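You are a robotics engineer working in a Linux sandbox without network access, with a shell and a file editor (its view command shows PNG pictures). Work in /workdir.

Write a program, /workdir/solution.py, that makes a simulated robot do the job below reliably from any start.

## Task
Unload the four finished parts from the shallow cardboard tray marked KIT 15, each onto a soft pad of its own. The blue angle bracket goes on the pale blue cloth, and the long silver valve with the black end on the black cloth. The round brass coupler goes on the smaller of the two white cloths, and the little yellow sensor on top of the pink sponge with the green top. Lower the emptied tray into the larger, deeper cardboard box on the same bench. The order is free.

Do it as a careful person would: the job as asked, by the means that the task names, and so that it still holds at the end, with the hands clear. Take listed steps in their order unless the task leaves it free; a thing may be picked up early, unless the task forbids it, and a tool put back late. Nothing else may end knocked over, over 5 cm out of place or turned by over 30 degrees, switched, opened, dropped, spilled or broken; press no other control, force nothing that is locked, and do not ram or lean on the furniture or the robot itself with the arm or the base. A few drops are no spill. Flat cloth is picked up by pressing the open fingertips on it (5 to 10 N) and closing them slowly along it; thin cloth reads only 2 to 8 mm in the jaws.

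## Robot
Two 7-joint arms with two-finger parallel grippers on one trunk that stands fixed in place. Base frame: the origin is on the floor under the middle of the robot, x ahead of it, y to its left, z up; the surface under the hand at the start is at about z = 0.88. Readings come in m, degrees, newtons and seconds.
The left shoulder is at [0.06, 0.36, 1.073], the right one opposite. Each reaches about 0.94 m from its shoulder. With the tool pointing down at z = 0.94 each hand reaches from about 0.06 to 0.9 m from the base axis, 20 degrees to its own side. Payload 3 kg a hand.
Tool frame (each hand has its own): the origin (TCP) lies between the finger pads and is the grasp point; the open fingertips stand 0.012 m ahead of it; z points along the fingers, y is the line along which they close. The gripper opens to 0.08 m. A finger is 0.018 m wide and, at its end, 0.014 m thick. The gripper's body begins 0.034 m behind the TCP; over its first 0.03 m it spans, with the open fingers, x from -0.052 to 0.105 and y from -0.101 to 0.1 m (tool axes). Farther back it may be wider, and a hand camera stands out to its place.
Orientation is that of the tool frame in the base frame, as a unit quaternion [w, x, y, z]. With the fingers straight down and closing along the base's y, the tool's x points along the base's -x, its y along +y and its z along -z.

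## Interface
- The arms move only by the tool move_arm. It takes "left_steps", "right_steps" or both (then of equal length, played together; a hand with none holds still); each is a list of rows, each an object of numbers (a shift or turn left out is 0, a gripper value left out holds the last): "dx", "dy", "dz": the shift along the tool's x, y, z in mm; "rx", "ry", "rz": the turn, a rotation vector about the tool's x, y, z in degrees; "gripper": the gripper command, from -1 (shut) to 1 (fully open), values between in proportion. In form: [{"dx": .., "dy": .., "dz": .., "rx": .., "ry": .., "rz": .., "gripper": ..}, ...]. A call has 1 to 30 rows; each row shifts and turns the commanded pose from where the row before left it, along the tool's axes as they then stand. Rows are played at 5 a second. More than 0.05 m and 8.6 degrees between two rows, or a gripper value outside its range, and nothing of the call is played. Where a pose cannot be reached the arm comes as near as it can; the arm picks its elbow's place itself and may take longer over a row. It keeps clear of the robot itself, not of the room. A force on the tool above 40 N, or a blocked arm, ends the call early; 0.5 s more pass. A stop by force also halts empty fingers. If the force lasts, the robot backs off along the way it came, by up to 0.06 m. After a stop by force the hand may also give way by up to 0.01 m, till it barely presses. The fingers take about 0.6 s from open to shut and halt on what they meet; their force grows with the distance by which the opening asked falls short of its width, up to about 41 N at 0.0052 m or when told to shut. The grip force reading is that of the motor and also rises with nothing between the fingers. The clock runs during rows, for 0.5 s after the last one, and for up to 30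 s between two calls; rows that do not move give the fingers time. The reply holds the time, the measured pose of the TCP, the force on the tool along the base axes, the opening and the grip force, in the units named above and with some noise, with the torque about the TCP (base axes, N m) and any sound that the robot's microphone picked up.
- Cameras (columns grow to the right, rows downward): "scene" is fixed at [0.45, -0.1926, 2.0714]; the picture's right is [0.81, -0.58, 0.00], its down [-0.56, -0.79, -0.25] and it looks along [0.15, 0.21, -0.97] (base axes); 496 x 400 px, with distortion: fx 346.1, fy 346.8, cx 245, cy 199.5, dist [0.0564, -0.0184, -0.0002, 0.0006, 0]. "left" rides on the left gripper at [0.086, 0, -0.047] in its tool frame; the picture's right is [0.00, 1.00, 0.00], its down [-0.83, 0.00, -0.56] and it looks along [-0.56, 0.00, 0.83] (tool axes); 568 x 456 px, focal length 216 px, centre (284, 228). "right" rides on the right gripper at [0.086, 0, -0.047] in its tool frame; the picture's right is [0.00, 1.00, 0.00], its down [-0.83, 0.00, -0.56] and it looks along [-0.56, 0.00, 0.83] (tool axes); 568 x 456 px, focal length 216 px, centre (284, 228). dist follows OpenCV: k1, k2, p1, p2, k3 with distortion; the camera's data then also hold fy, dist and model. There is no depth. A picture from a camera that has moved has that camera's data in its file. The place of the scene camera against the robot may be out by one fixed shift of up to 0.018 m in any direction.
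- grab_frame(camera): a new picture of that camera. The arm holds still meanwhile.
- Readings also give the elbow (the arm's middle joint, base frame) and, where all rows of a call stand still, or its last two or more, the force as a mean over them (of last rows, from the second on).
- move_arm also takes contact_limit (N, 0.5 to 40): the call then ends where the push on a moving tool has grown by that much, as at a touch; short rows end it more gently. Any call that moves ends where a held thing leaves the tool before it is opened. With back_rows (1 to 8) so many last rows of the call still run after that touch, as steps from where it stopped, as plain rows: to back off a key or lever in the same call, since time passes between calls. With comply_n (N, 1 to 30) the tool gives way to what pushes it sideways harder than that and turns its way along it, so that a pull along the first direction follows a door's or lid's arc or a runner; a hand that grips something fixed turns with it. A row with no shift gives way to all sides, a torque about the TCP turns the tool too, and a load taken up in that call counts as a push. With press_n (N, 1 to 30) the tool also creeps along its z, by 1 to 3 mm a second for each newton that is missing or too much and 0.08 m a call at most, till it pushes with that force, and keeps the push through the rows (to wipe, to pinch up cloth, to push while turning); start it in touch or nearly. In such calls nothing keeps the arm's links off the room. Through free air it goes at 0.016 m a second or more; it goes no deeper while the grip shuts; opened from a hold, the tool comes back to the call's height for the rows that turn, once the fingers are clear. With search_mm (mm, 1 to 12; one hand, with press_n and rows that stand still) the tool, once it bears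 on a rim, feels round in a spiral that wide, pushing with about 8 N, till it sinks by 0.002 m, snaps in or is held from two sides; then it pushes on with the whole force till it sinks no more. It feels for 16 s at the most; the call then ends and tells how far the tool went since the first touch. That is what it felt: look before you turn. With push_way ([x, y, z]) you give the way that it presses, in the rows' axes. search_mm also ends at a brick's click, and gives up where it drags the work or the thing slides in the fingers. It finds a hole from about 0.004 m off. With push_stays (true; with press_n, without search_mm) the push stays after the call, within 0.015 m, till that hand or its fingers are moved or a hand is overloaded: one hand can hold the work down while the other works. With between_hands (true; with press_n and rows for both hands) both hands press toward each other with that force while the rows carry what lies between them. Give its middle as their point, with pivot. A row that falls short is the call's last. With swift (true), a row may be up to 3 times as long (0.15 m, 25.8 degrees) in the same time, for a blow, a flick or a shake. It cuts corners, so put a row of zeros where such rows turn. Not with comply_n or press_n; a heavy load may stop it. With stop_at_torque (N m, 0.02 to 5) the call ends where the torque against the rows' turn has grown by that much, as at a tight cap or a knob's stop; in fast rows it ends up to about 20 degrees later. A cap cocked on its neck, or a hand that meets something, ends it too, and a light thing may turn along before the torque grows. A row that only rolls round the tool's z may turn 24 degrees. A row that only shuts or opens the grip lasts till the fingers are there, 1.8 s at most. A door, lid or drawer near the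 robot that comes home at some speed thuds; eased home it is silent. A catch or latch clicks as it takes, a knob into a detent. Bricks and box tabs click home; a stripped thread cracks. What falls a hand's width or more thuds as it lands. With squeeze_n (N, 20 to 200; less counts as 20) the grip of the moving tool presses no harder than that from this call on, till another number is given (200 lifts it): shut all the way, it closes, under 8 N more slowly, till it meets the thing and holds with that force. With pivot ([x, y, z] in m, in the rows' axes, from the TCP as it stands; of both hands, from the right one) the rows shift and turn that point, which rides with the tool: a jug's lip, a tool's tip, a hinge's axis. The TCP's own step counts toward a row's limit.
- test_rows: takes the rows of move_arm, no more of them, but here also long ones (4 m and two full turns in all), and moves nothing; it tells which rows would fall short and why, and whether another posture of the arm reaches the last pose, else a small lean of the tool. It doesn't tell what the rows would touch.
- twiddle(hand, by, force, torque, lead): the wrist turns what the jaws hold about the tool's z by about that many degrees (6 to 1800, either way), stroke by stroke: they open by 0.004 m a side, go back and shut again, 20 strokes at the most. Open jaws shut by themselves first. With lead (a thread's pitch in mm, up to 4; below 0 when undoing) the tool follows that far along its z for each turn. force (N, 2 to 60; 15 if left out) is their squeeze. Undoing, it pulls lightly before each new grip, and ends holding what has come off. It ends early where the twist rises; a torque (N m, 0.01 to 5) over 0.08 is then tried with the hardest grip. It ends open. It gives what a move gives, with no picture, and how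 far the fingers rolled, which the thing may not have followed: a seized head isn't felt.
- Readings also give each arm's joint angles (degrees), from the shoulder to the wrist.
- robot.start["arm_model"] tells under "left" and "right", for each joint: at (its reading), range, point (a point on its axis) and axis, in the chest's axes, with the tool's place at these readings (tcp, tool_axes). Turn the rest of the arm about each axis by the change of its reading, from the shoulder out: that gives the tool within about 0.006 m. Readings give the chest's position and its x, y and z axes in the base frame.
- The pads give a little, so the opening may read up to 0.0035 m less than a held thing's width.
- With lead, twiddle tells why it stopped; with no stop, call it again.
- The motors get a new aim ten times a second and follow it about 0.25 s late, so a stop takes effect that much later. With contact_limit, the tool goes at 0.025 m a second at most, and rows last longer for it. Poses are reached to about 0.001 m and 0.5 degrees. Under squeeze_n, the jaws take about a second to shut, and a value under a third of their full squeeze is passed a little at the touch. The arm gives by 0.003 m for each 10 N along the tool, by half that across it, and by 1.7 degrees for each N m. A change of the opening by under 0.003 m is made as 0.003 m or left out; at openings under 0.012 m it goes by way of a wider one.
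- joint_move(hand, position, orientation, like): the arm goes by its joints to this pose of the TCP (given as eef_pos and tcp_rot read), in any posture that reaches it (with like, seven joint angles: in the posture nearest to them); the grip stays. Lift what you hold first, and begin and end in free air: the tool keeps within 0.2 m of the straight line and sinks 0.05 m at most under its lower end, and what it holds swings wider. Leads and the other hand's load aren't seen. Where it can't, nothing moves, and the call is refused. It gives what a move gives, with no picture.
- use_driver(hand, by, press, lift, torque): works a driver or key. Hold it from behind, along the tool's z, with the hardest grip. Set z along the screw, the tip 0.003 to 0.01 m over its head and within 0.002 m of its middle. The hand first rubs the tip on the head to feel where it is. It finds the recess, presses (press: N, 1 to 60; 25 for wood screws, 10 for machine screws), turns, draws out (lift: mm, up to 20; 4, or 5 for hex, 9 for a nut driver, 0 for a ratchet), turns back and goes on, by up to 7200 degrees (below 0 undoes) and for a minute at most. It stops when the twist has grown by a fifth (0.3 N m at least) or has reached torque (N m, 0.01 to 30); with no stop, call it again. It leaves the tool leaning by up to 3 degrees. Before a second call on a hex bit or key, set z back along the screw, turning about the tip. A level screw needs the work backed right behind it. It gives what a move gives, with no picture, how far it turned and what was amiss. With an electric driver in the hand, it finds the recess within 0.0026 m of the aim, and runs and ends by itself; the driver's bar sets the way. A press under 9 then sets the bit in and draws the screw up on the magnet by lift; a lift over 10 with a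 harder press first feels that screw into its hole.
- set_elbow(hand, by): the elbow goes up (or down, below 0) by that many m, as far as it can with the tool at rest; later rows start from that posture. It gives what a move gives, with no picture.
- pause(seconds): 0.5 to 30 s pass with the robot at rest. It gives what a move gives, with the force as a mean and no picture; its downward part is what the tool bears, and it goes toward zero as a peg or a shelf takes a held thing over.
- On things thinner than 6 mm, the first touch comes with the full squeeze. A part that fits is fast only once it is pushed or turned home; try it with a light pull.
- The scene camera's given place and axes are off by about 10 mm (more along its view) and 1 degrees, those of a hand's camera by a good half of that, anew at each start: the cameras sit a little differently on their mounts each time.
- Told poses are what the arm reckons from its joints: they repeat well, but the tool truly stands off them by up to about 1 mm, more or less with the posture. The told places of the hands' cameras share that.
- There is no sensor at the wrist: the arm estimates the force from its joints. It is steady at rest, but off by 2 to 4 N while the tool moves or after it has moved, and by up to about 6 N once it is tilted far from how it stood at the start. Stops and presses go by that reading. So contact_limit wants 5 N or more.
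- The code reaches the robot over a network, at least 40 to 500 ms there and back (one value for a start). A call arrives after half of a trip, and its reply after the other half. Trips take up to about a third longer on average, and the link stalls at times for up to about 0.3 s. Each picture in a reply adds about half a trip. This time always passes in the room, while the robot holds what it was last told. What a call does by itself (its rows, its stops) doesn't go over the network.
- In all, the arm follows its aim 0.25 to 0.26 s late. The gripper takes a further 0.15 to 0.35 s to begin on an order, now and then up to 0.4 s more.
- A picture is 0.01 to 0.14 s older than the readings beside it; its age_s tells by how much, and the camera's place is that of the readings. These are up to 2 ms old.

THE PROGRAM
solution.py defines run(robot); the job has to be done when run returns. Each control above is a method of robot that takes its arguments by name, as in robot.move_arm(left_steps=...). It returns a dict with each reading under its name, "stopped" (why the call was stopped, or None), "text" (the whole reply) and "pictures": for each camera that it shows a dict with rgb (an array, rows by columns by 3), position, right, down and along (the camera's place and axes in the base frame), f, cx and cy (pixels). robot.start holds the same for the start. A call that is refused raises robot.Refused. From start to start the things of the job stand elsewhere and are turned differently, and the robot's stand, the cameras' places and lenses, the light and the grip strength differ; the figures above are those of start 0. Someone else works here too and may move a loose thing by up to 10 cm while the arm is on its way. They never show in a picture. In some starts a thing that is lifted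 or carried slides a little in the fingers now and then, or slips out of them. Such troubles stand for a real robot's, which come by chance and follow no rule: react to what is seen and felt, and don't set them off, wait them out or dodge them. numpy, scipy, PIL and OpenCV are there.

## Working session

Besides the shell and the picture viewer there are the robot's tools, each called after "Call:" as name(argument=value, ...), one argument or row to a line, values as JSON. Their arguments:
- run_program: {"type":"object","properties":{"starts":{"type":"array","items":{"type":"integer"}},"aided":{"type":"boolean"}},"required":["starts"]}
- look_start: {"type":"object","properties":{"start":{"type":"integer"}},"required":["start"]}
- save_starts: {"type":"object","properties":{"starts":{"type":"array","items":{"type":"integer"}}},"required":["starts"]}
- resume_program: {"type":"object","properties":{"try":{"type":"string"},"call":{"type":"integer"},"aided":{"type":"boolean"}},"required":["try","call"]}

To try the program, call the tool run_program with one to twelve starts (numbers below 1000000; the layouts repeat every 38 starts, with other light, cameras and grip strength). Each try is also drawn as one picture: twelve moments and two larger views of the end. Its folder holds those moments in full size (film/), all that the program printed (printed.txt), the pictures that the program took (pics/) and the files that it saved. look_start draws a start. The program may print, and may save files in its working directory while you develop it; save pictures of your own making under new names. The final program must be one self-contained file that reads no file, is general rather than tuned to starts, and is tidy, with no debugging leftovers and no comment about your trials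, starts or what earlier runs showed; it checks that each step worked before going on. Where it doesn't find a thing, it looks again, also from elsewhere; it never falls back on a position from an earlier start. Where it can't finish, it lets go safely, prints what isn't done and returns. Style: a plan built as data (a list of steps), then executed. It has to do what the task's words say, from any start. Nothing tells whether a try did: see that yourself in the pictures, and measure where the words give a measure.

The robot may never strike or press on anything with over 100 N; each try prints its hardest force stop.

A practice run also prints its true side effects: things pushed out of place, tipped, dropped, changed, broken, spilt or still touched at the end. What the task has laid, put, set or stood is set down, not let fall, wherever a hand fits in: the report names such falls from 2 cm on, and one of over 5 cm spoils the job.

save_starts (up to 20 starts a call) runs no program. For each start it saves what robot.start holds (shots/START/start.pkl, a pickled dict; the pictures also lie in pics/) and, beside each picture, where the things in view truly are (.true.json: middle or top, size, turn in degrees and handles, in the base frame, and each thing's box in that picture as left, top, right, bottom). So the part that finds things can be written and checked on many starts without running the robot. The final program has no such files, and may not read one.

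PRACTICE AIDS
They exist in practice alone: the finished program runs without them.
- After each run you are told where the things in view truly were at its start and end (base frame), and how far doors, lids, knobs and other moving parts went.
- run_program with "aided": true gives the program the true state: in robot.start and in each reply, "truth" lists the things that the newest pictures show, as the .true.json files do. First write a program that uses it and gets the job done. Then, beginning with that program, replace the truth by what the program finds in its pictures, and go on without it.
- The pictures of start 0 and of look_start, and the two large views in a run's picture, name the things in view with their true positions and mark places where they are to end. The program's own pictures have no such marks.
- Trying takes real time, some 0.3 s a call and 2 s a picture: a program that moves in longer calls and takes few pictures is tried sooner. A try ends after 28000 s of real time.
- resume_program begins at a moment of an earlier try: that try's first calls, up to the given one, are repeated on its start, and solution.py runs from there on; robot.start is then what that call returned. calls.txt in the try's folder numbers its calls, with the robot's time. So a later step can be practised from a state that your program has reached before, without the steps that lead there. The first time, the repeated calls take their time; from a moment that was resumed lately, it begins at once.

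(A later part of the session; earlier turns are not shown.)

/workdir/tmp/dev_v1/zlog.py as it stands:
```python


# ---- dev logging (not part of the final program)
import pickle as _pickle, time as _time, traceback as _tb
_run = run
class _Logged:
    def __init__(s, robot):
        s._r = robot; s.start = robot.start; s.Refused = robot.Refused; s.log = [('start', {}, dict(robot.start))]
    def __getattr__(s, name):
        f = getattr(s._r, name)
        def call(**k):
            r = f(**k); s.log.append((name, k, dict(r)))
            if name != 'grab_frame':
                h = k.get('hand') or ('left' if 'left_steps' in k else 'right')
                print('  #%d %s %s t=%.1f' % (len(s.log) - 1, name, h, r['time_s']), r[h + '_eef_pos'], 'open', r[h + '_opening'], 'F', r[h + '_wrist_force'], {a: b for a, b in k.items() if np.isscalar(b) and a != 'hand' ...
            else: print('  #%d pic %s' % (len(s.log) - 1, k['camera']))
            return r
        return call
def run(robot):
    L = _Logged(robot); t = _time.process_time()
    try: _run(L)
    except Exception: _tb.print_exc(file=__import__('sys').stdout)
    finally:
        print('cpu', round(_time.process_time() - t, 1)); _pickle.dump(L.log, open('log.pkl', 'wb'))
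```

```bash
cd /workdir; cat dev/p4.py
```

```text
# ---------------------------------------------------------------------------------------- planning

# Where a thing may be gripped, in its own frame: the block, a point (mm), the closing direction, the width (mm); a cost.
Site = namedtuple('Site', 'block point axis width cost')
SITES = {
    'bracket': [Site(1, (0, 22.5, 30), Y, 5, 0), Site(0, (0, -10, 2.5), Z, 5, 0),
                Site(1, (0, 22.5, 20), X, 60, 1), Site(0, (0, 0, 2.5), X, 60, 1)],
    'valve': [Site(0, (-2, 0, 15), Y, 30, 0.5), Site(0, (-2, 0, 17), Z, 40, 0.7)],
    'coupler': [Site(0, (0, 0, 26), turn(Z, a) @ X, 25, 0.4) for a in np.radians(range(0, 180, 15))],
    'sensor': [Site(0, (-6, 0, 18), Y, 26, 0.4), Site(0, (-6, 0, 11), Z, 22, 0.4),
               Site(0, (7, 0, 18), Y, 26, 2), Site(0, (7, 0, 11), Z, 22, 2),
               Site(0, (0, 5, 18), X, 54, 3), Site(0, (0, -5, 18), X, 54, 3)],
    'tray': [Site(1, (0, -88, 35), Y, 4, 0), Site(2, (0, 88, 35), Y, 4, 0),
             Site(3, (-118, 0, 35), X, 4, 0), Site(4, (118, 0, 35), X, 4, 0)],
}
# How high a thing is carried; depths of the TCP under its top and plays of the open fingers, each with a cost;
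# how far past the expected touch it is lowered; the squeeze (N).
Handling = namedtuple('Handling', 'rise depths plays overshoot squeeze')
PART = Handling(0.06, ((0.018, 0), (0.011, 0.3), (0.004, 0.9)), ((0.011, 0), (0.007, 0.4), (0.005, 1.4)), 0.012, 200)
HANDLING = dict.fromkeys(SITES, PART) | {'tray': Handling(0.12, ((0.006, 0),), ((0.007, 0), (0.016, 0.5)), 0, 200)}
LEANS = np.radians([0, 6, 12, 18, 25, 32, 40, 48, 55, -6, -12, -20, -28, -35])
# The cost of leaving the sensor in each of its rests, by how hard it is to set upright from there.
# The other parts may lie as they fell.
TIPPED = (0, 150, 150, 200, 100, 400)
FURNITURE_MARGIN = 0.01

# A grip, a set-down or a viewpoint: the tool's pose, and the posture at which the way down to it begins.
Stance = namedtuple('Stance', 'cost arm pose above')
# What a hand holds or is about to hold: the thing's pose in the tool frame and where it lay, its width there,
# and the opening that goes around it.
Hold = namedtuple('Hold', 'name inside origin width opening')
# A way to slide a thing: the stance in which it is touched, the hold if it is gripped, the shift, all that it moves.
Slide = namedtuple('Slide', 'cost stance hold shift names')


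def cost_of(stance):
    return stance.cost if stance else np.inf


def nearest_rest(shape, pose):
    return max(shape.rests, key=lambda rest: rest[2] @ pose[2, :3])


def load_spheres(hold):
    """Points along the edges of a held thing, in the tool frame, as spheres without size."""
    points = apply(hold.inside, SHAPES[hold.name].edge_points)
    return np.c_[points, np.zeros(len(points))]


class Room:
    """The bench, the given things on it and the bulk of the other arm, for measuring clearances."""

    def __init__(self, things, other=None):
        self.blocks = [(pose, block, FURNITURE_MARGIN if name == 'mixer' else 0)
                       for name, pose in things.items() for block in SHAPES[name].blocks if 'cloth' not in name]
        self.things, self.other = things, other

    def without(self, *names):
        return Room({name: pose for name, pose in self.things.items() if name not in names}, self.other)

    def clearance(self, centres, radii):
        """For each set of spheres, the least distance to anything."""
        least = centres[..., 2] - BENCH
        low, high = centres.reshape(-1, 3).min(0), centres.reshape(-1, 3).max(0)
        for pose, block, margin in self.blocks:
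            corners = apply(pose, block.corners)
            if np.maximum(corners.min(0) - high, low - corners.max(0)).max() < 0.12:
                outside = np.abs((centres - pose[:3, 3]) @ pose[:3, :3] - block.centre) - block.half
                distance = np.linalg.norm(np.maximum(outside, 0), axis=-1) + np.minimum(outside.max(-1), 0)
                least = np.minimum(least, distance - margin)
        return (least - radii).min(-1)

    def tool_clearance(self, poses, spheres):
        return self.clearance(apply(poses, spheres[:, :3]), spheres[:, 3])

    def arm_clearance(self, arm, joints):
        bulk = arm.bulk(joints)
        least = self.clearance(bulk[..., :len(arm.radii), :], arm.radii)
        if self.other is not None:
            least = np.minimum(least, np.linalg.norm(bulk[..., None, :] - self.other, axis=-1).min((-1, -2)) - 0.15)
        return least

    def hides(self, eye, points):
        return np.min([crossings(eye, points, pose, block) for pose, block, _ in self.blocks], 0) < 1


def stances(arm, room, poses, costs, rise):
    """The stances in which the arm reaches the tool poses from rise above them, clear of everything, cheapest first."""
    index, swivels = np.tile(np.arange(len(poses)), len(SWIVELS)), np.repeat(SWIVELS, len(poses))
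    low, reached = arm.solve(poses[index], arm.first_guess(poses[index], swivels))
    index, low = index[reached], low[reached]
    if len(index):
        above, reached = arm.solve(raised(poses[index], rise), low, 8)
        free = np.minimum(room.arm_clearance(arm, low), room.arm_clearance(arm, above))
        totals = costs[index] + 3 * shortfall(free, 0.04) + arm.strain(above) + 0.04 * np.abs(above - arm.joints).sum(1)
        usable = reached & (free > 0.003) & (np.abs(above - low).max(1) < 0.7)
        yield from (Stance(totals[k], arm, poses[index[k]], above[k]) for k in totals.argsort() if usable[k])


def best_stance(arm, room, poses, costs, hand, rise=0, load=None):
    """The cheapest of the tool poses that the arm can reach, with room for the hand and its load on the way down."""
    poses, costs, best = np.reshape(poses, (-1, 4, 4)), np.array(costs, float), None
    order = costs.argsort()
    order = order[np.linalg.norm(poses[order, :3, 3] - WRIST * poses[order, :3, 2] - arm.shoulder, axis=1) < REACH]
    for batch in (order[first:first + 100] for first in range(0, len(order), 100)):
        if costs[batch[0]] >= cost_of(best):
            break
        batch = batch[room.tool_clearance(poses[batch], hand) > 0.001]
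        for stance in stances(arm, room, poses[batch], costs[batch], rise) if len(batch) else ():
            if stance.cost >= cost_of(best):
                break
            way = moved(stance.pose, np.linspace(0, rise, 6)[:, None] * Z)
            clear = room.tool_clearance(way, hand).min()
            if load is not None:
                clear = min(clear, room.tool_clearance(raised(way, 0.008), load).min())
            cost = stance.cost + 3 * shortfall(clear, 0.007)
            if clear > 0.001 and cost < cost_of(best):
                best = stance._replace(cost=cost)
    return best


def grips(arm, room, name, pose):
    """The best ways for an arm to grip a thing as it lies, and nothing with it, for each site and lean: stance and hold."""
    shape, handling, groups = SHAPES[name], HANDLING[name], {}
    up, others = nearest_rest(shape, pose)[2], room.without(name)
    for number, site in enumerate(SITES[name]):
        axis, point = pose[:3, :3] @ site.axis, np.array([site.point]) / 1000
        top, bottom = ((shape.blocks[site.block].corners - point) @ up).max(), ((shape.corners - point) @ up).min()
        if abs(axis[2]) > 0.6 or top < bottom + 0.018:
            continue
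        for sign, lean, (depth, cost) in product((1, -1), LEANS, handling.depths):
            along = unit(axis[2] * axis - Z)
            rotation = np.c_[np.cross(sign * axis, along), sign * axis, along] @ turn(Y, lean)
            place = apply(pose, point + max(top - depth, bottom + 0.018) * up)[0]
            kind = (site.width / 1000, lean, sign, 0 if name == 'coupler' else number)
            groups.setdefault(kind, []).append((frame(rotation, place), site.cost + cost + (lean / 0.6) ** 2))
    options = []
    for (width, *_), rows in groups.items():
        poses, costs = map(np.array, zip(*rows))
        best = None, None
        for play, penalty in handling.plays:
            if costs.min() + penalty < cost_of(best[0]):
                opening = min(width + 2 * play, FULL_OPENING)
                alone = others.tool_clearance(poses, jaw_spheres(opening)) > 0
                stance = best_stance(arm, room, poses[alone], costs[alone] + penalty, hand_spheres(opening), handling.rise)
                if cost_of(stance) < cost_of(best[0]):
                    best = stance, Hold(name, np.linalg.inv(stance.pose) @ pose, pose, width, opening)
        options += [best] if best[0] else []
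    return sorted(options, key=lambda option: option[0].cost)


def attitudes(hold, tilts, yaws):
    """Rotations in which a held thing may touch down, and their costs: as it lay or, the sensor, turned onto its foot.

    It may also be tipped a little between the pads."""
    shape, closing, along = SHAPES[hold.name], hold.inside[1, :3], hold.inside[2, :3]
    present = nearest_rest(shape, hold.origin)
    rests = [(present, 0)]
    if hold.name == 'sensor':
        rests = [(rest, cost) for rest, cost in zip(shape.rests, TIPPED) if rest is present or rest[2] @ along < -0.3]
    rows = [(spin @ rest @ turn(closing, np.radians(tilt)), cost + (tilt / 3) ** 2)
            for (rest, cost), tilt, spin in product(rests, tilts, turn(Z, yaws))]
    return map(np.array, zip(*rows))


def landings_on_pad(hold, pad_name, pad):
    """Poses for a held part on its pad, and costs that favour the pad's middle."""
    shape, high = SHAPES[hold.name], SHAPES[pad_name].high
    rotations, costs = attitudes(hold, (0, -4, 4, -8, 8), heading(pad) + np.radians(range(0, 360, 15)))
    ways = turn(Z, np.radians([90, 140, 180, 220, 270])) @ X
    offsets = np.r_[[np.zeros(3)], 0.2 * ways, 0.4 * ways, 0.6 * ways][:, None]
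    poses = moved(shape.lying(rotations, *pad[:2, 3], BENCH + high[2]), offsets * high[:2].min())
    borders = (high - np.abs(apply(np.linalg.inv(pad) @ poses, shape.corners)))[..., :2].min((-1, -2))
    costs = costs + (np.linalg.norm(offsets, axis=-1) / 0.3) ** 2 + 1.5 * shortfall(borders, 0.015)
    return poses[borders > 0], costs[borders > 0]


def landings_in_box(hold, box):
    """Poses for the tray in the box, and costs. The far edge goes down first, so that the hand stays above the rim."""
    gripped = np.linalg.inv(hold.inside)[:3, 3]
    side = np.eye(3)[np.abs(gripped[:2]).argmax()] * np.sign(gripped)
    poses, costs = [], []
    for yaw, tilt, back, aside in product((0, np.pi), np.radians([3, 4, 5, 6, 8]), (0.008, 0.012, 0.016), (0, -0.01, 0.01)):
        level = box[:3, :3] @ turn(Z, yaw)
        x, y, _ = box[:3, 3] + level @ (aside * np.cross(Z, side) - back * side)
        poses.append(SHAPES['tray'].lying(level @ turn(np.cross(side, Z), tilt), x, y, BENCH + SHEET))
        costs.append((2 * gripped @ side * tilt / 0.025) ** 2 + (aside / 0.02) ** 2 + ((back - 0.012) / 0.01) ** 2)
    return np.array(poses), np.array(costs)


def landings_aside(hold, things):
    """Poses for a held thing on bare bench, and costs that favour roomy places which both arms reach well.

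    A random cost for each heading keeps one stop from being just like the last."""
    shape, spots = SHAPES[hold.name], bench_spots(things['mixer'], 0.04)
    rotations, costs = attitudes(hold, [0], np.radians(range(0, 360, 30)))
    free, roomy = (is_bare(things, spots, shape.radius + margin, hold.name) for margin in (0.015, 0.05))
    costs = 0.7 * costs + RANDOM.uniform(0, 3, len(costs))
    costs = costs + (10 * np.linalg.norm(spots - BETWEEN_ARMS, axis=1) + 2 * ~roomy)[free, None]
    return moved(shape.lying(rotations, 0, 0, 0), spots[free, None]).reshape(-1, 4, 4), costs.ravel()


def set_down(arm, room, hold, landings, limit=np.inf):
    """The best stance for any of the landings that cost less than the limit."""
    poses, costs = landings
    return best_stance(arm, room, poses[costs < limit] @ np.linalg.inv(hold.inside), costs[costs < limit],
                       hand_spheres(hold.opening), HANDLING[hold.name].rise, load_spheres(hold))


def bench_spots(mixer, spacing):
    """A grid of points over the stretch of bench where the job lies."""
    x, y = np.mgrid[-0.36:0.3:spacing, -0.12:1.11:spacing].reshape(2, -1)
    return apply(mixer, np.c_[x, y, np.zeros_like(x)])


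def distance_from(shape, pose, points):
    """How far points lie from a thing, or from the space over it."""
    level = points * (1, 1, 0) + apply(pose, shape.middle[None]) * Z
    outside = np.abs(apply(np.linalg.inv(pose), level) - shape.middle) - (shape.high - shape.middle)
    return np.linalg.norm(np.maximum(outside, 0), axis=1)


def is_bare(things, points, margin, *ignored):
    """Which points on the bench lie more than the margin from the things, and from its edges."""
    local = apply(np.linalg.inv(things['mixer']), points)
    bare = (local[:, 0] > margin - 0.4) & (local[:, 0] < 0.32 - margin) & (local[:, 1] < 1.15 - margin)
    for name, pose in things.items():
        if name not in ignored:
            bare &= distance_from(SHAPES[name], pose, points) > margin
    return bare


def best_pull(arm, things, cargo):
    """A way to slide the tray, with its cargo, by one wall toward the robot."""
    tray, best = things['tray'], None
    around = Room(things).without('tray', *cargo)
    rim = apply(tray, SHAPES['tray'].edges[0][:, 0]) * (1, 1, 0) + BENCH * Z

    def remoteness(shift):
        return np.linalg.norm((tray[:3, 3] + shift - BETWEEN_ARMS)[:2])

    for grip, hold in grips(arm, Room(things), 'tray', tray):
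        normal = unit(grip.pose[:3, 1] * (1, 1, 0))
        shifts = [turn(Z, a) @ normal * length for a in np.radians([-35, -18, 0, 18, 35])
                  for length in np.arange(-0.21, 0.22, 0.03)]
        for shift in sorted(shifts, key=remoteness):
            cost = 0.3 * grip.cost + 20 * remoteness(shift)
            if cost >= cost_of(best) or remoteness(shift) > remoteness(0) - 0.04:
                break
            swept = (rim + np.linspace(0.3, 1, 5)[:, None, None] * shift).reshape(-1, 3)
            if (is_bare(things, swept, 0.012, 'tray', *cargo).all()
                    and best_stance(arm, around, moved(grip.pose, shift), [0], hand_spheres(hold.opening), PART.rise)):
                best = Slide(cost, grip, hold, shift, ('tray', *cargo))
    return best


def best_press(arm, things, name):
    """A stance from which the shut fingertips come down on the top of a part."""
    shape, pose, poses, costs = SHAPES[name], things[name], [], []
    for block, yaw, lean in product(shape.blocks, np.radians(range(0, 360, 30)), np.radians([0, 15, -15, 30, 45])):
        corners = apply(pose, block.corners)
        poses.append(frame(turn(Z, heading(pose) + yaw) @ DOWN @ turn(Y, lean),
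                           (*corners.mean(0)[:2], corners[:, 2].max() + 0.02)))
        costs.append(30 * np.linalg.norm(block.centre - shape.middle) + (lean / 0.3) ** 2)
    return best_stance(arm, Room(things), poses, costs, hand_spheres(0), PART.rise)


def drags(press, things, name):
    """Ways to slide a hemmed-in part under the fingertips, one to each side, those into the open first."""
    around, hand = Room(things).without(name), hand_spheres(0)
    outline = apply(things[name], SHAPES[name].edge_points)
    outline[:, 2] = outline[:, 2].min() + 0.004

    def crowding(shift):
        return -sum(around.clearance(outline + shift + height * Z, 0) for height in (0.033, 0.1))

    def is_free(shift):
        way = np.linspace(0, 1, 6)[:, None] * shift
        free = around.clearance(outline + way[:, None], 0)
        return (free[1:].min() > min(free[0], 0.002)
                and around.tool_clearance(moved(press.pose, way - 0.008 * Z), hand).min() > -0.001
                and best_stance(press.arm, around, moved(press.pose, shift), [0], hand, PART.rise))

    slides = []
    for angles in np.radians(range(0, 360, 20)).reshape(-1, 3):
        shifts = sorted((turn(Z, angle) @ X * length for angle in angles for length in (0.07, 0.04, 0.02)), key=crowding)
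        shift = next(filter(is_free, shifts), None)
        slides += [] if shift is None else [Slide(crowding(shift), press, None, shift, (name,))]
    return sorted(slides, key=cost_of)


def spheres_in_flight(arm):
    """The hand and what it holds."""
    hand = hand_spheres(arm.opening)
    return np.r_[hand, load_spheres(arm.hold)] if arm.hold else hand


def overhang(arm):
    """How far a wide load sticks out to one side of the hand, as a shift in the tool frame. It hides that side."""
    aside = apply(arm.hold.inside, SHAPES[arm.hold.name].middle[None])[0, 1] if arm.hold else 0
    return aside * Y * (abs(aside) > 0.05)


def lookout(arm, room, stance):
    """The posture, near the start of the way down to a stance, from which the camera sees past the load."""
    start, aside = arm.tool_at(stance.above), overhang(arm)
    if not aside.any():
        return stance.above
    shifts = np.array([share * start[:3, :3] @ aside + up * Z for share, up in product((1, 0.5, 0), (0.06, 0.12))])
    found = best_stance(arm, room, moved(start, shifts), range(len(shifts)),
                        spheres_in_flight(arm) + (0, 0, 0, 0.015))
    return (found or stance).above


def viewpoint(arm, room, point, height, earlier, facing):
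    """A stance from which the camera sees a point that faces that way, from about that height and from a new place."""
    poses, costs = [], []
    for yaw, slant, scale in product(np.radians(range(0, 360, 30)), np.radians([8, 20, 32, 42]), (1, 1.3, 1.7)):
        rotation = turn(Z, yaw) @ DOWN
        eye = point + scale * height * (Z + np.tan(slant) * rotation[:, 0])
        if unit(eye - point) @ facing > 0.5 and not room.hides(eye, point[None])[0]:
            poses.append(frame(rotation, eye + rotation @ (overhang(arm) - NOMINAL_MOUNT[:3, 3])))
            costs.append(slant ** 2 + 2 * (scale - 1) + 2 * sum(shortfall(np.linalg.norm(eye - e), 0.15) for e in earlier))
    return best_stance(arm, room, poses, costs, spheres_in_flight(arm) + (0, 0, 0, 0.025))


def parking_place(arm, room):
    """A stance high up and far out on the arm's own side."""
    places = list(product((0.36, 0.44, 0.52), (0.5, 0.44, 0.38, 0.32, 0.26, 0.2)))
    poses = np.array([frame(DOWN, (x, y * arm.outward, BENCH + 0.33)) for x, y in places])
    return best_stance(arm, room, poses, np.array([4 * x - 12 * y for x, y in places]),
                       hand_spheres(FULL_OPENING) + (0, 0, 0, 0.03))


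def waypoints(arm, goal, count=400):
    """Random postures around the straight way to the goal, with the tool turned as it is on that way."""
    spread = np.linspace(0.12, 1, count)[:, None]
    seeds = arm.joints + RANDOM.choice([0, 0.25, 0.5, 0.75, 1], (count, 1)) * (goal - arm.joints)
    shifts = 0.32 * spread * RANDOM.uniform((-1, -1, -0.4), 1, (count, 3))
    poses = moved(arm.tool_at(seeds), np.maximum(shifts, (-1, -1, 0)))
    seeds[:, 2:3] += RANDOM.choice([0, 0, -0.8, 0.8], (count, 1)) * spread
    postures, reached = arm.solve(poses, seeds)
    return postures[reached & (np.abs(postures - seeds).max(1) < 1.5)]


def route(arm, room, goal, shunned=()):
    """Postures that lead to the goal by straight joint moves, clear of everything and no higher than need be.

    The TCP passes over none of the shunned things. None if no such way is found."""
    spheres = spheres_in_flight(arm)

    def clearances(joints):
        tool = arm.tool_at(joints)
        return np.column_stack([room.arm_clearance(arm, joints), room.tool_clearance(tool, spheres)]
                               + [distance_from(shape, pose, tool[:, :3, 3]) - 0.03 for shape, pose in shunned])

    def is_clear(one, other):
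        return (clearances(np.linspace(one, other, int(np.abs(other - one).sum() / 0.1) + 3)) > needed).all()

    nodes = np.array([arm.joints, goal])
    needed = np.minimum(clearances(nodes).min(0) - 0.003, 0.018)
    if is_clear(*nodes):
        return [goal]
    nodes = np.r_[nodes, waypoints(arm, goal)]
    nodes = nodes[(clearances(nodes) > 0.02).all(1) | (np.arange(len(nodes)) < 2)]
    places = arm.tool_at(nodes)[:, :3, 3]
    heights = places[:, 2] - BENCH
    lengths, checked = cdist(places, places) + 0.05 * cdist(nodes, nodes) + (heights + heights[:, None]) / 2 + 0.1, set()
    for _ in range(600):
        onward, path = dijkstra(lengths, indices=1, return_predecessors=True)[1], [0]
        while path[-1] not in (1, -9999):
            path.append(onward[path[-1]])
        if path[-1] != 1:
            break
        for leg in sorted(set(zip(path, path[1:])) - checked, key=min):
            if not is_clear(*nodes[list(leg)]):
                lengths[leg] = lengths[leg[::-1]] = 0
                break
            checked.add(leg)
        else:
            return list(nodes[path[1:]])
    return None
```

```bash
cd /workdir; cat dev/p6.py
```

```text
# ----------------------------------------------------------------------------------------- the job

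Step = namedtuple('Step', 'thing goal')
PLAN = [
    Step('bracket', 'blue cloth'),
    Step('valve', 'black cloth'),
    Step('coupler', 'small white cloth'),
    Step('sensor', 'sponge'),
    Step('tray', 'box'),
]
ATTEMPTS, ROUNDS, DETOURS, SLIDES = 5, 4, 6, 4
# Costs of a transfer: worth pulling the tray nearer for, worth dragging the part for; of a stop to grip it anew.
AWKWARD, HARD, DETOUR = 5.5, 8, 20
# Forces (N): of a light press, of a touch, of something in the way, and of something in the way of a sliding tray.
PRESS, TOUCH, BUMP, DRAG = 4, 6, 9, 20
# Up to this height of the TCP the wrist passes under the shelf with room to spare.
HEADROOM = BENCH + 0.35

# A thing's way to a goal: the grip and the hold with which it is carried.
Transfer = namedtuple('Transfer', 'cost grip hold goal')


class Job:
    """Carries out the steps of the plan, checking each move by sight and by feel."""

    def __init__(self, robot):
        self.robot, self.bench = robot, Bench()
        self.arms = [Arm(robot, side) for side in ('left', 'right')]
        self.parking, self.eyes, self.missed_grips = {}, {}, []
        self.detours, self.slides, self.visits = Counter(), Counter(), Counter()

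    # Moving about

    def other(self, arm):
        return self.arms[arm is self.arms[0]]

    def parked(self, arm):
        if arm not in self.parking:
            self.parking[arm] = parking_place(arm, Room({'mixer': self.bench.things['mixer']}))
        return self.parking[arm].above if self.parking[arm] else arm.joints

    def room(self, arm, *ignored):
        """What an arm has to keep clear of while the other one is parked."""
        other = self.other(arm)
        return Room(self.bench.without(arm.hold and arm.hold.name, *ignored), other.bulk(self.parked(other)))

    def travel(self, arm, posture):
        """Move to a posture. If there is a way round, a part is not carried over what it could be lost in."""
        if np.abs(posture - arm.joints).max() > np.radians(3):
            other, held = self.other(arm), arm.hold and arm.hold.name
            room = Room(self.bench.without(held), other.bulk(other.joints))
            shunned = [(SHAPES[name], self.bench.things[name]) for name in ('box', 'mixer') if held in PARTS]
            way = route(arm, room, posture, shunned) or route(arm, room, posture)
            if not way:
                raise Trouble(f'the {arm.side} arm has no clear way')
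            for joints in way:
                arm.swing(joints)

    def park(self, arm):
        self.travel(arm, self.parked(arm))

    def approach(self, stance):
        self.park(self.other(stance.arm))
        self.travel(stance.arm, stance.above)

    def effort(self, stance):
        """The cost of a stance, with that of first parking the other arm."""
        other = stance and self.other(stance.arm)
        return cost_of(stance) + 0.5 * bool(other and np.abs(other.joints - self.parked(other)).max() > 0.1)

    # Looking

    def look_round(self, arm, rolls):
        """Pictures with the last joint alone set to each of the angles, which leaves the arm where it is."""
        views = []
        for roll in np.clip(rolls, arm.low[6] + 0.12, arm.high[6] - 0.12):
            with reported():
                arm.swing(np.r_[arm.joints[:6], roll])
            views.append(arm.look())
        return views

    def survey(self):
        """Look all round without moving the arms about, as the room is not known yet; calibrate on what is seen."""
        views = [View(self.robot.start['pictures'][arm.side], arm.camera, arm.opening) for arm in self.arms]
        ahead = [arm.joints[6] for arm in self.arms]
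        for arm in self.arms:
            if arm.pose[2, 3] > HEADROOM:
                arm.line(raised(arm.pose, HEADROOM - arm.pose[2, 3]))
        for angles in ((100, -100), (-50, 50)):
            for arm, roll in zip(self.arms, ahead):
                views += self.look_round(arm, roll + np.radians(angles))
                own = [view for view in views if view.camera is arm.camera]
                arm.camera.balance(own)
                align_on_pads(arm.camera, own)
            self.calibrate(views)
            mixer, evidence = guess_mixer(views)
            if evidence > 8:
                break
        else:
            raise Trouble('the ink mixer, which tells where the bench stands, is not in sight')
        self.bench.things['mixer'] = mixer
        for names in (SEARCH_ORDER[:5], SEARCH_ORDER):
            for name in names:
                self.bench.locate(name, views)
            self.calibrate(views)
        self.bench.things['mixer'] = fit(views, SHAPES['mixer'], mixer, freedoms=np.eye(6)[:2]).pose
        for name in SEARCH_ORDER:
            if not self.bench.knows(name) and name != 'large white cloth':
                with reported():
                    self.find(name, views)

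    def calibrate(self, views):
        things = {name: self.bench.things[name] for name in SEARCH_ORDER[:5] if self.bench.knows(name)}
        calibrate([arm.camera for arm in self.arms], views, things, self.bench.blocks)
        self.bench.things.update(things)

    def look(self, arm, *wanted):
        view = arm.look()
        if arm.hold:
            self.check_seat(arm, view)
            view.blank_out(SHAPES[arm.hold.name], self.bench.things[arm.hold.name])
        self.bench.update(view, wanted, arm.hold and arm.hold.name)
        return view

    def look_at(self, point, height, eyes=(), facing=Z):
        """Take a picture of a point from above, away from the given places; a hand that holds something does so itself."""
        arms = [arm for arm in self.arms if arm.hold] or self.arms
        stance = min((viewpoint(arm, self.room(arm), point, height, eyes, facing) for arm in arms), key=self.effort)
        if not stance:
            return None
        self.approach(stance)
        if not stance.arm.hold and stance.arm.opening < FULL_OPENING - 0.005:
            stance.arm.set_fingers(FULL_OPENING)
        return self.look(stance.arm)

    def find(self, name, earlier=()):
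        """Look for a thing where it was last seen, then at the nearest stretches of bench not seen yet.

        It takes two views to tell how a fallen thing lies."""
        bench, views, eyes = self.bench, [], self.eyes.setdefault(name, [])
        least = 2 if name in bench.fallen else 1
        spots = bench_spots(bench.things['mixer'], 0.05) + 0.02 * Z
        last = bench.whereabouts(name)
        centre, targets = (BETWEEN_ARMS, []) if last is None else (last, [last * (1, 1, 0) + (BENCH + 0.05) * Z] * 2)
        open_spots = spots[np.linalg.norm(spots - centre, axis=1).argsort()]
        open_spots = open_spots[is_bare({'mixer': bench.things['mixer']}, open_spots, 0.02)]
        for _ in range(12):
            for view in [*earlier, *views]:
                open_spots = open_spots[~self.shows(view, open_spots)] if len(open_spots) else open_spots
            if not targets and not len(open_spots):
                break
            target, open_spots = (targets.pop(), open_spots) if targets else (open_spots[0], open_spots[1:])
            view = self.look_at(target, 0.17 + SHAPES[name].radius * 0.8, eyes[-4:])
            if view:
                views.append(view)
                eyes.append(view.pose()[:3, 3])
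                if len(views) >= least and (bench.locate(name, views, target)
                                            or len(views) > least and bench.locate(name, views[-least:], target)):
                    return
        raise Trouble(f'the {name} was not found')

    def shows(self, view, points):
        """Which of the points the view shows well."""
        eye = view.pose()[:3, 3]
        in_picture = cv2.erode(view.unobstructed(), np.ones((31, 31)), borderValue=0)
        return ((sample(in_picture, view.project(points).clip(-9, 2000)) > 0.5) & (unit(eye - points)[:, 2] > 0.7)
                & ~Room(self.bench.without(*PARTS, 'sponge', *self.bench.doubtful)).hides(eye, points))

    def make_sure_of(self, *names):
        for name in names:
            if not self.bench.knows(name):
                self.find(name)

    def find_top(self):
        """See how the sensor lies, which its outline leaves open, by looking for the lamp on each of its long faces."""
        pose, unseen = self.bench.things['sensor'], []
        rolls = [shifted(SHAPES['sensor'], pose, np.r_[0, 0, 0, k * np.pi / 2 * pose[:3, 0]]) @ pose for k in range(4)]
        for roll in rolls[:1] + sorted(rolls[1:], key=lambda roll: -roll[2, 2]):
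            view = self.look_at(apply(roll, LAMP + 0.004 * Z)[0], 0.11, facing=roll[:3, 2])
            if view and lamp_contrast(view, roll) > 0.2:
                break
            unseen += [] if view else [roll]
        else:
            roll = (unseen or rolls)[0]
        leans = self.bench.leans('sensor')
        self.bench.things['sensor'] = roll if leans else self.bench.settled('sensor', roll)

    def check_seat(self, arm, view):
        """See how the held thing sits now: it may have slid down or turned between the pads."""
        shape, pose, closing = SHAPES[arm.hold.name], arm.pose @ arm.hold.inside, arm.pose[:3, 1]
        slid = fit([view], shape, pose, (), (12, 8, 5, 3), np.array([[*Z, 0, 0, 0], [0, 0, 0, *closing]]))
        if slid.match > max(judge([view], shape, pose).match + 0.25, ELSEWHERE.match):
            pose = slid.pose
            arm.hold = arm.hold._replace(inside=np.linalg.inv(arm.pose) @ pose)
        self.bench.things[arm.hold.name] = pose

    # Choosing

    def best_transfer(self, name, goal):
        """The grip with which a thing is most easily both taken up and set down: at its goal or, failing that, aside."""
        options = [(grip.cost + self.bad_luck(grip), grip, hold) for arm in self.arms
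                   for grip, hold in grips(arm, self.room(arm), name, self.bench.things[name])]
        places, best = {goal: 0, ASIDE: DETOUR} if self.detours[name] < DETOURS else {goal: 0}, None
        for place, (cost, grip, hold) in product(places, sorted(options, key=lambda option: option[0])):
            cost += places[place]
            if cost < cost_of(best):
                room, landings = self.room(grip.arm, name), self.bench.landings(hold, place)
                landing = set_down(grip.arm, room, hold, landings, cost_of(best) - cost)
                best = min(best, Transfer(cost + cost_of(landing), grip, hold, place), key=cost_of)
        return best

    def bad_luck(self, grip):
        """A cost for trying a grip again that has failed."""
        return 1.5 * sum(np.abs(grip.pose - pose)[:3, 3].max() < 0.015 and gap(grip.pose, pose)[1] < 0.15 for pose in self.missed_grips)

    def cost_after(self, slide, step):
        """What a step's transfer would cost after a slide."""
        before = self.bench.things
        self.bench.things = before | {name: moved(before[name], slide.shift) for name in slide.names}
        cost, self.bench.things = cost_of(self.best_transfer(*step)), before
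        return cost

    # Handling

    def take_hold(self, grip, hold):
        """Go to a grip, look once more, come down around the thing and close the fingers on it."""
        arm, name, handling = grip.arm, hold.name, HANDLING[hold.name]
        self.approach(grip)
        arm.set_fingers(hold.opening)
        self.look(arm, name)
        if not self.bench.knows(name):
            self.missed_grips.append(grip.pose)
            raise Trouble(f'the {name} is no longer where it was')
        pose = self.bench.things[name]
        if name == 'coupler' and pose[2, 2] * hold.origin[2, 2] > 0.9:
            pose = frame(hold.origin[:3, :3], pose[:3, 3])
        target = pose @ np.linalg.inv(hold.inside)
        distance, angle = gap(target, grip.pose)
        hand = hand_spheres(hold.opening) - (0, 0, 0, 0.001)
        if (distance > 0.02 or angle > 0.3 or self.room(arm, name).tool_clearance(target, jaw_spheres(hold.opening)) < -0.002
                or not best_stance(arm, self.room(arm), target, [0], hand, handling.rise)):
            raise Trouble(f'the {name} lies differently now')
        arm.line(raised(target, 0.05))
        if arm.line(target, contact_limit=BUMP):
            arm.set_fingers(0, squeeze_n=handling.squeeze)
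            arm.hold = hold._replace(inside=np.linalg.inv(arm.pose) @ pose, origin=pose)
            if self.has_hold(arm) and arm.opening < hold.width + 0.004:
                return arm
        arm.hold = hold
        self.release(arm)
        self.bench.doubtful.add(name)
        self.missed_grips.append(target)
        raise Trouble(f'the grip on the {name} failed')

    def has_hold(self, arm):
        return arm.opening > max(arm.hold.width - 0.009, 0.0004)

    def release(self, arm):
        """Open the fingers and draw the hand straight up."""
        hold, arm.hold = arm.hold, None
        arm.set_fingers(hold.opening)
        arm.line(raised(arm.pose, np.clip(BENCH + 0.16 - arm.pose[2, 3], 0, HANDLING[hold.name].rise)))

    def lose(self, arm):
        """Give up a hold, and note where the thing is to be looked for."""
        name = arm.hold.name
        self.bench.things[name] = self.bench.settled(name, arm.pose @ arm.hold.inside)
        self.bench.doubtful.add(name)
        self.release(arm)

    def check_hold(self, arm):
        """If the held thing has slipped out, give up this attempt."""
        if arm.stopped:
            arm.read(self.robot.pause(seconds=0.7))
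        if not self.has_hold(arm):
            name = arm.hold.name
            self.bench.fallen.add(name)
            self.lose(arm)
            raise Trouble(f'the {name} slipped out of the fingers')

    def lower(self, arm, target):
        """Lower the held thing till it rests. Tells whether it came to rest where it should."""
        handling = HANDLING[arm.hold.name]
        arm.line(raised(target, handling.rise - 0.012))
        if not arm.stopped and arm.line(raised(target, 0.014), contact_limit=BUMP):
            for _ in range(2):
                arm.line(raised(target, -handling.overshoot), speed=0.012, contact_limit=TOUCH)
                if arm.pose[2, 3] < target[2, 3] + 0.005 or not self.has_hold(arm):
                    break
        touched, height = arm.stopped, arm.pose[2, 3] - target[2, 3]
        self.check_hold(arm)
        return height < 0.014 and bool(touched or not handling.overshoot)

    def try_landing(self, arm, goal):
        """Carry the held thing to its goal, see that the goal is still there, and lower it. Tells whether it rests."""
        name, watched = arm.hold.name, [goal] if goal in SHAPES else []
        self.make_sure_of(*watched)
        hold, before = arm.hold, dict(self.bench.things)
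        stance = set_down(arm, self.room(arm), hold, self.bench.landings(hold, goal))
        if not stance:
            raise Trouble(f'the {name} cannot be set down as it is held')
        self.travel(arm, lookout(arm, self.room(arm), stance))
        self.look(arm, *watched)
        if arm.hold is not hold or not all(map(self.bench.knows, watched)):
            return False
        target = stance.pose
        for other in watched:
            target = self.bench.things[other] @ np.linalg.inv(before[other]) @ target
        if gap(target, stance.pose)[0] > 0.008 or gap(target, stance.pose)[1] > 0.1:
            return False
        self.travel(arm, stance.above)
        if self.lower(arm, target):
            return True
        arm.line(raised(arm.pose, max(arm.tool_at(stance.above)[2, 3] - arm.pose[2, 3], 0)))
        self.bench.doubtful.update(watched)
        return False

    def put_down(self, arm, goal):
        name = arm.hold.name
        for _ in range(ATTEMPTS):
            try:
                if self.try_landing(arm, goal):
                    self.bench.things[name] = self.bench.settled(name, arm.pose @ arm.hold.inside)
                    self.bench.fallen.discard(name)
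                    self.release(arm)
                    return
            except Trouble:
                if arm.hold:
                    self.check_hold(arm)
                raise
        raise Trouble(f'the {name} could not be set down')

    def let_go(self):
        """Put back whatever a hand still holds; if there is no way to, lower it onto what lies below."""
        for arm in self.arms:
            if arm.hold:
                with reported():
                    self.put_down(arm, BACK)
            if arm.hold:
                arm.line(raised(arm.pose, BENCH - arm.pose[2, 3]), contact_limit=TOUCH)
                self.lose(arm)

    def drag(self, slide):
        """Slide a part with the shut fingertips pressed on its top. Tells the shift."""
        arm, press = slide.stance.arm, slide.stance.pose
        self.approach(slide.stance)
        arm.set_fingers(0)
        arm.line(raised(press, 0.025))
        arm.line(raised(press, -0.018), speed=0.02, contact_limit=TOUCH)
        start = arm.pose
        if arm.stopped and start[2, 3] < press[2, 3] + 0.003:
            arm.line(moved(start, slide.shift), speed=0.02, press_n=PRESS)
        shift = (arm.pose - start)[:3, 3]
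        arm.line(raised(arm.pose, PART.rise))
        return shift

    def pull(self, slide):
        """Slide the tray by one of its walls. Tells the shift."""
        arm = self.take_hold(slide.stance, slide.hold)
        start = arm.pose
        arm.line(moved(start, slide.shift), contact_limit=DRAG)
        shift = (arm.pose - start)[:3, 3]
        self.release(arm)
        return shift

    def best_slide(self, step, cost):
        """The slide of the step's thing, or of the tray with it, after which its transfer costs least."""
        things, cargo, slides = self.bench.things, self.bench.cargo(), []
        if step.thing in ('tray', *cargo):
            slides.append(min((best_pull(arm, things, cargo) for arm in self.arms), key=cost_of))
        if step.thing in PARTS and cost > HARD and not self.bench.covers('sponge', self.bench.middle(step.thing)):
            press = min((best_press(arm, things, step.thing) for arm in self.arms), key=cost_of)
            slides += drags(press, things, step.thing) if press else []
        slides = [slide._replace(cost=self.cost_after(slide, step)) for slide in slides if slide]
        return min(slides, key=cost_of, default=None)

    def ease(self, step, cost):
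        """Make a slide if that makes the transfer cheaper. Tells whether it did.

        A thing that no single slide frees is slid toward the open, but only once the other steps have made room."""
        stuck = cost == np.inf
        slide = self.best_slide(step, cost) if stuck or self.slides[step.thing] < SLIDES else None
        if not slide or not (slide.cost < cost - 1 or stuck and self.visits[step.thing] > 1):
            return False
        self.slides[step.thing] += 1
        shift = self.pull(slide) if slide.hold else self.drag(slide)
        for name in slide.names:
            self.bench.things[name] = self.bench.settled(name, moved(self.bench.things[name], shift))
        self.bench.doubtful.add(slide.names[0])
        self.find(slide.names[0])
        return True

    def move(self, step):
        """Carry a thing to its goal or, where no arm can do that well in one go, make it easier first."""
        transfer = self.best_transfer(*step)
        if cost_of(transfer) > AWKWARD and self.ease(step, cost_of(transfer)):
            return
        if not transfer:
            self.bench.doubtful.add(step.thing)
            raise Trouble(f'there is no way to carry the {step.thing} to the {step.goal}')
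        arm = self.take_hold(transfer.grip, transfer.hold)
        self.bench.fresh.clear()
        arm.line(raised(arm.pose, HANDLING[step.thing].rise))
        self.check_hold(arm)
        self.put_down(arm, transfer.goal)
        if transfer.goal == ASIDE:
            self.detours[step.thing] += 1
        self.look(arm, step.thing)

    def carry_out(self, step):
        """Do a step, unless it is done. A thing that fell onto its goal is taken up and set down properly."""
        upset = False
        self.visits[step.thing] += 1
        for attempt in range(ATTEMPTS + 1):
            with reported():
                self.let_go()
                self.make_sure_of('box', 'tray', *step)
                upset |= step.thing in self.bench.fallen or self.bench.is_tipped(step.thing)
                if upset and step.thing == 'sensor':
                    self.find_top()
                done = self.bench.holds(step) and (step.thing not in self.bench.fallen or attempt > 2)
                if done or attempt == ATTEMPTS or step.thing == 'tray' and not self.bench.is_unloaded():
                    return
                self.move(step)

    def inspect(self, step):
        """Look at a finished step once more from above, unless it has been seen since the last move."""
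        if self.bench.holds(step) and not self.bench.fresh.issuperset(step):
            view = self.look_at(self.bench.middle(step.goal) + 0.04 * Z, 0.13 + SHAPES[step.goal].radius * 0.8)
            if view:
                self.bench.update(view, step)

    def withdraw(self):
        self.let_go()
        for arm in self.arms:
            self.park(arm)


def run(robot):
    job = Job(robot)
    with reported():
        job.survey()
        for _ in range(ROUNDS):
            for step in PLAN:
                job.carry_out(step)
            for step in reversed(PLAN):
                with reported():
                    job.inspect(step)
            if all(map(job.bench.holds, PLAN)):
                break
    if 'mixer' in job.bench.things:
        with reported():
            job.withdraw()
    for step in PLAN:
        print(f'{"done" if job.bench.holds(step) else "NOT done"}: {step.thing} to the {step.goal}')
```

```bash
cd /workdir; cat dev/mock.py; cat dev/zlog.py; OMP_NUM_THREADS=1 timeout 550 python dev/mock.py 27:0:v 2>&1 | tail -80
```

```text
"""logic test without physics or pictures: python dev/mock.py layout:seed ... (seed 0 = no disturbance)"""
import sys,traceback; sys.path.insert(0,'/workdir/dev')
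import t7, lib
from t7 import *
class Fake:
    def __init__(s,arm): s.p=arm.pose@NOMINAL_MOUNT
    def pose(s): return s.p
    def blank_out(s,*a): pass
def episode(s,seed,verbose=False):
    rng=np.random.default_rng(seed*100+s); W=Bench(); W.things=layout(s); r=R(); r.start=U.load(s); log=[]; st=dict(held=None,worst=(1,''),n=0,moved=not seed or seed>=100,slips=2*(seed%2)*(seed<100),zmax=0)
    lib.print=lambda *a:log.append(' '.join(map(str,a)))
    def free(n,p):
        sh=SHAPES[n]; pts=apply(p,sh.edge_points)
        if n in PARTS: return Room(W.without(n)).clearance(pts+.004*Z,0)>.0005 and is_bare({'mixer':W.things['mixer']},pts,0).all()
        return is_bare(W.without(n,*PARTS),pts*(1,1,0)+BENCH*Z,.005).all()
    def person(n):
        for _ in range(200):
            d=turn(Z,rng.uniform(0,7))@X*rng.uniform(.04,.1); p=moved(W.things[n],d)
            if free(n,p) and (n not in W.cargo() or W.covers('tray',apply(p,SHAPES[n].middle[None])[0])):
                for c in W.cargo()*(n=='tray'): W.things[c]=moved(W.things[c],d)
                W.things[n]=p; st['moved']=True; log.append('<%s moved %s>'%(n,d[:2].round(2))); return
    def noisy(n): 
        p=W.things[n]; return shifted(SHAPES[n],p,np.r_[rng.normal(0,.001,2),0,0,0,rng.normal(0,.0015/SHAPES[n].radius)])@p
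    def see(job,n): job.bench.things[n]=noisy(n); job.bench.doubtful.discard(n); job.bench.fresh.add(n)
    def check(arm,qs,what):
        h=st['held']; room=Room(W.without(h and h[0]),job.other(arm).bulk(job.other(arm).joints)); c=min(room.arm_clearance(arm,qs).min(),room.tool_clearance(arm.tool_at(qs),hand_spheres(arm.opening)).min() if what=='swing' else 1)
        if c<st['worst'][0]: st['worst']=(round(c,3),what)
    def put(arm,q):
        arm.joints=q; arm.pose=arm.tool_at(q); arm.stopped=None; st['n']+=1
        if st['held'] and st['held'][2] is arm: W.things[st['held'][0]]=arm.pose@st['held'][1]
    def swing(arm,q):
        qs=np.linspace(arm.joints,q,20); h=st['held']
        if h and h[2] is arm and st['slips'] and rng.random()<.3:
            k=rng.integers(1,20); put(arm,qs[k]); n=h[0]; sh=SHAPES[n]
            for _ in range(50):
                p=W.settled(n,frame(turn(Z,rng.uniform(0,7))@sh.rests[rng.integers(len(sh.rests))] if n in PARTS and rng.random()<.5 else W.things[n][:3,:3],W.things[n][:3,3]+rng.normal(0,.02,3)))
                if free(n,p):
                    W.things[n]=p; st['held']=None; st['slips']-=1; arm.opening=0; arm.stopped='left'; raise Trouble('slip')
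        check(arm,qs,'swing'); put(arm,q); st['zmax']=max(st['zmax'],arm.pose[2,3]*bool(h))
    def line(arm,goal,speed=0,contact_limit=None,press_n=None,**k):
        h=st['held']; stop=None
        if contact_limit and h and contact_limit<15:
            p=goal@h[1]; d=apply(W.settled(h[0],p),SHAPES[h[0]].corners)[:,2].min()-apply(p,SHAPES[h[0]].corners)[:,2].min()
            if d>0: goal=raised(goal,d); stop='touch'
        under=[n for n in PARTS if distance_from(SHAPES[n],W.things[n],arm.pose[None,:3,3])[0]<.001]
        if contact_limit==TOUCH and not h and under: goal=raised(goal,.01); stop='touch'
        if press_n: W.things[under[0]]=moved(W.things[under[0]],(goal-arm.pose)[:3,3]); log.append('<drag %s>'%under[0])
        if contact_limit==20:
            log.append('<pull>')
            for c in W.cargo(): W.things[c]=moved(W.things[c],(goal-arm.pose)[:3,3])
        q,ok=arm.solve(goal[None],arm.joints[None])
        if not ok[0]: log.append('<line marginal>')
        check(arm,np.linspace(arm.joints,q[0],5),'line'); put(arm,q[0]); arm.stopped=stop; return not stop
    def fingers(arm,o,**k):
        if st['held'] and o>0: n=st['held'][0]; W.things[n]=W.settled(n,W.things[n]); st['held']=None
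        arm.opening=o
        if k and np.linalg.norm((W.things[st['want'].name]-job.bench.things[st['want'].name])[:3,3])<.008:
            n=st['want'].name; st['held']=(n,np.linalg.inv(arm.pose)@W.things[n],arm); arm.opening=st['want'].width
    job=Job(r); r.pause=lambda **k:None
    for a in job.arms: a.swing=swing.__get__(a); a.line=line.__get__(a); a.set_fingers=fingers.__get__(a); a.look=lambda a=a:Fake(a); a.read=lambda x:None
    def update(view,wanted=(),held=None):
        for n in SEARCH_ORDER:
            if n!=held and (n in wanted or np.linalg.norm(view.pose()[:3,3]-W.middle(n))<.25): see(job,n)
    job.bench.update=update; job.check_seat=lambda a,v:job.bench.things.update({a.hold.name:a.pose@a.hold.inside})
    job.find=lambda n,e=():(job.look_at(W.middle(n)*(1,1,0)+.93*Z,.17+SHAPES[n].radius*.8),see(job,n))
    job.find_top=lambda:see(job,'sensor')
    if seed>=100:
        sh=SHAPES['sensor']; mid=W.middle('sensor')
        for _ in range(200):
            p=W.settled('sensor',frame(turn(Z,rng.uniform(0,7))@sh.rests[1+seed%4],mid+(W.middle('sponge')-mid)*rng.uniform(0,1)*rng.integers(2)+rng.normal(0,.03,3)))
            if free('sensor',p): W.things['sensor']=p; break
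    def survey(): job.bench.things={n:noisy(n) for n in W.things}; job.bench.things['mixer']=moved(W.things['mixer'],np.r_[rng.normal(0,.003,2),0])
    job.survey=survey; take,mv=job.take_hold,job.move; when=rng.integers(5); step=[None]
    def take_hold(g,h):
        st['want']=h
        if not st['moved'] and step[0]==PLAN[when]: person(step[0][int(rng.random()<.4)])
        if verbose: log.append('[%s %s w%.0f o%.0f z%.0f cl%.1f]'%(h.name,desc(g),1000*h.width,1000*h.opening,1000*(g.pose[2,3]-BENCH),1000*job.room(g.arm).tool_clearance(moved(g.pose,np.linspace(0,.06,7)[:,None]*Z),hand_spheres(h.opening)).min()))
        return take(g,h)
    def move(x): step[0]=x; mv(x)
    job.take_hold,job.move=take_hold,move; old=lib.Job; lib.Job=lambda r:job; t=time.process_time()
    try: lib.run(r)
    except Exception: log.append(traceback.format_exc())
    lib.Job=old; ok=all(map(W.holds,PLAN)) and not st['held']
    print('%d:%d'%(s,seed),'ok' if ok else 'FAIL','n%d cpu%.0f z%.2f'%(st['n'],time.process_time()-t,st['zmax']),st['worst'] if st['worst'][0]<.004 else '',*['detours%d'%sum(job.detours.values())]*bool(+job.detours),*[x for x in dict.fromkeys(log) if not x.startswith('done') and x!='slip'],sep=' | ',flush=True)
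    return job,W
if __name__=='__main__':
    for a in sys.argv[1:]: episode(*map(int,a.split(':')))


# ---- dev logging (not part of the final program)
import pickle as _pickle, time as _time, traceback as _tb, builtins as _b, sys as _sys
_run, _init, _jobs, _notes, _said = run, Job.__init__, [], [], []
def _new(self, robot): _init(self, robot); _jobs.append(self)
Job.__init__ = _new
def print(*a):
    t = ' '.join(map(str, a)); _notes.append(t)
    if _said.count(t) < 2: _b.print(t)
    _said.append(t)
def _snap():
    j = _jobs[-1]; f = _sys._getframe(2); where = []
    while f: where.append(f.f_code.co_name); f = f.f_back
    s = dict(things=dict(j.bench.things), doubtful=set(j.bench.doubtful), holds=[a.hold and tuple(a.hold) for a in j.arms],
             cams=[(a.camera.offset.copy(), a.camera.grey.copy()) for a in j.arms], notes=list(_notes), cpu=_time.process_time(),
             where=where[:where.index('run')][::-1])
    _notes.clear(); return s
class _Logged:
    def __init__(s, robot):
        s._r = robot; s.start = robot.start; s.Refused = robot.Refused; s.log = [('start', {}, dict(robot.start))]
    def __getattr__(s, name):
        f = getattr(s._r, name)
        def call(**k):
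            snap = _snap(); r = f(**k); s.log.append((name, k, dict(r, snap=snap)))
            return r
        return call
def run(robot):
    L = _Logged(robot); t = _time.process_time()
    try: _run(L)
    except Exception: _tb.print_exc(file=_sys.stdout)
    finally:
        _b.print('cpu', round(_time.process_time() - t, 1)); L.log[0][2]['end'] = (lambda: _snap())(); _pickle.dump(L.log, open('log.pkl', 'wb'))
Traceback (most recent call last):
  File "/workdir/dev/mock.py", line 87, in <module>
    for a in sys.argv[1:]: episode(*map(int,a.split(':')))
                           ~~~~~~~^^^^^^^^^^^^^^^^^^^^^^^^
ValueError: invalid literal for int() with base 10: 'v'
```

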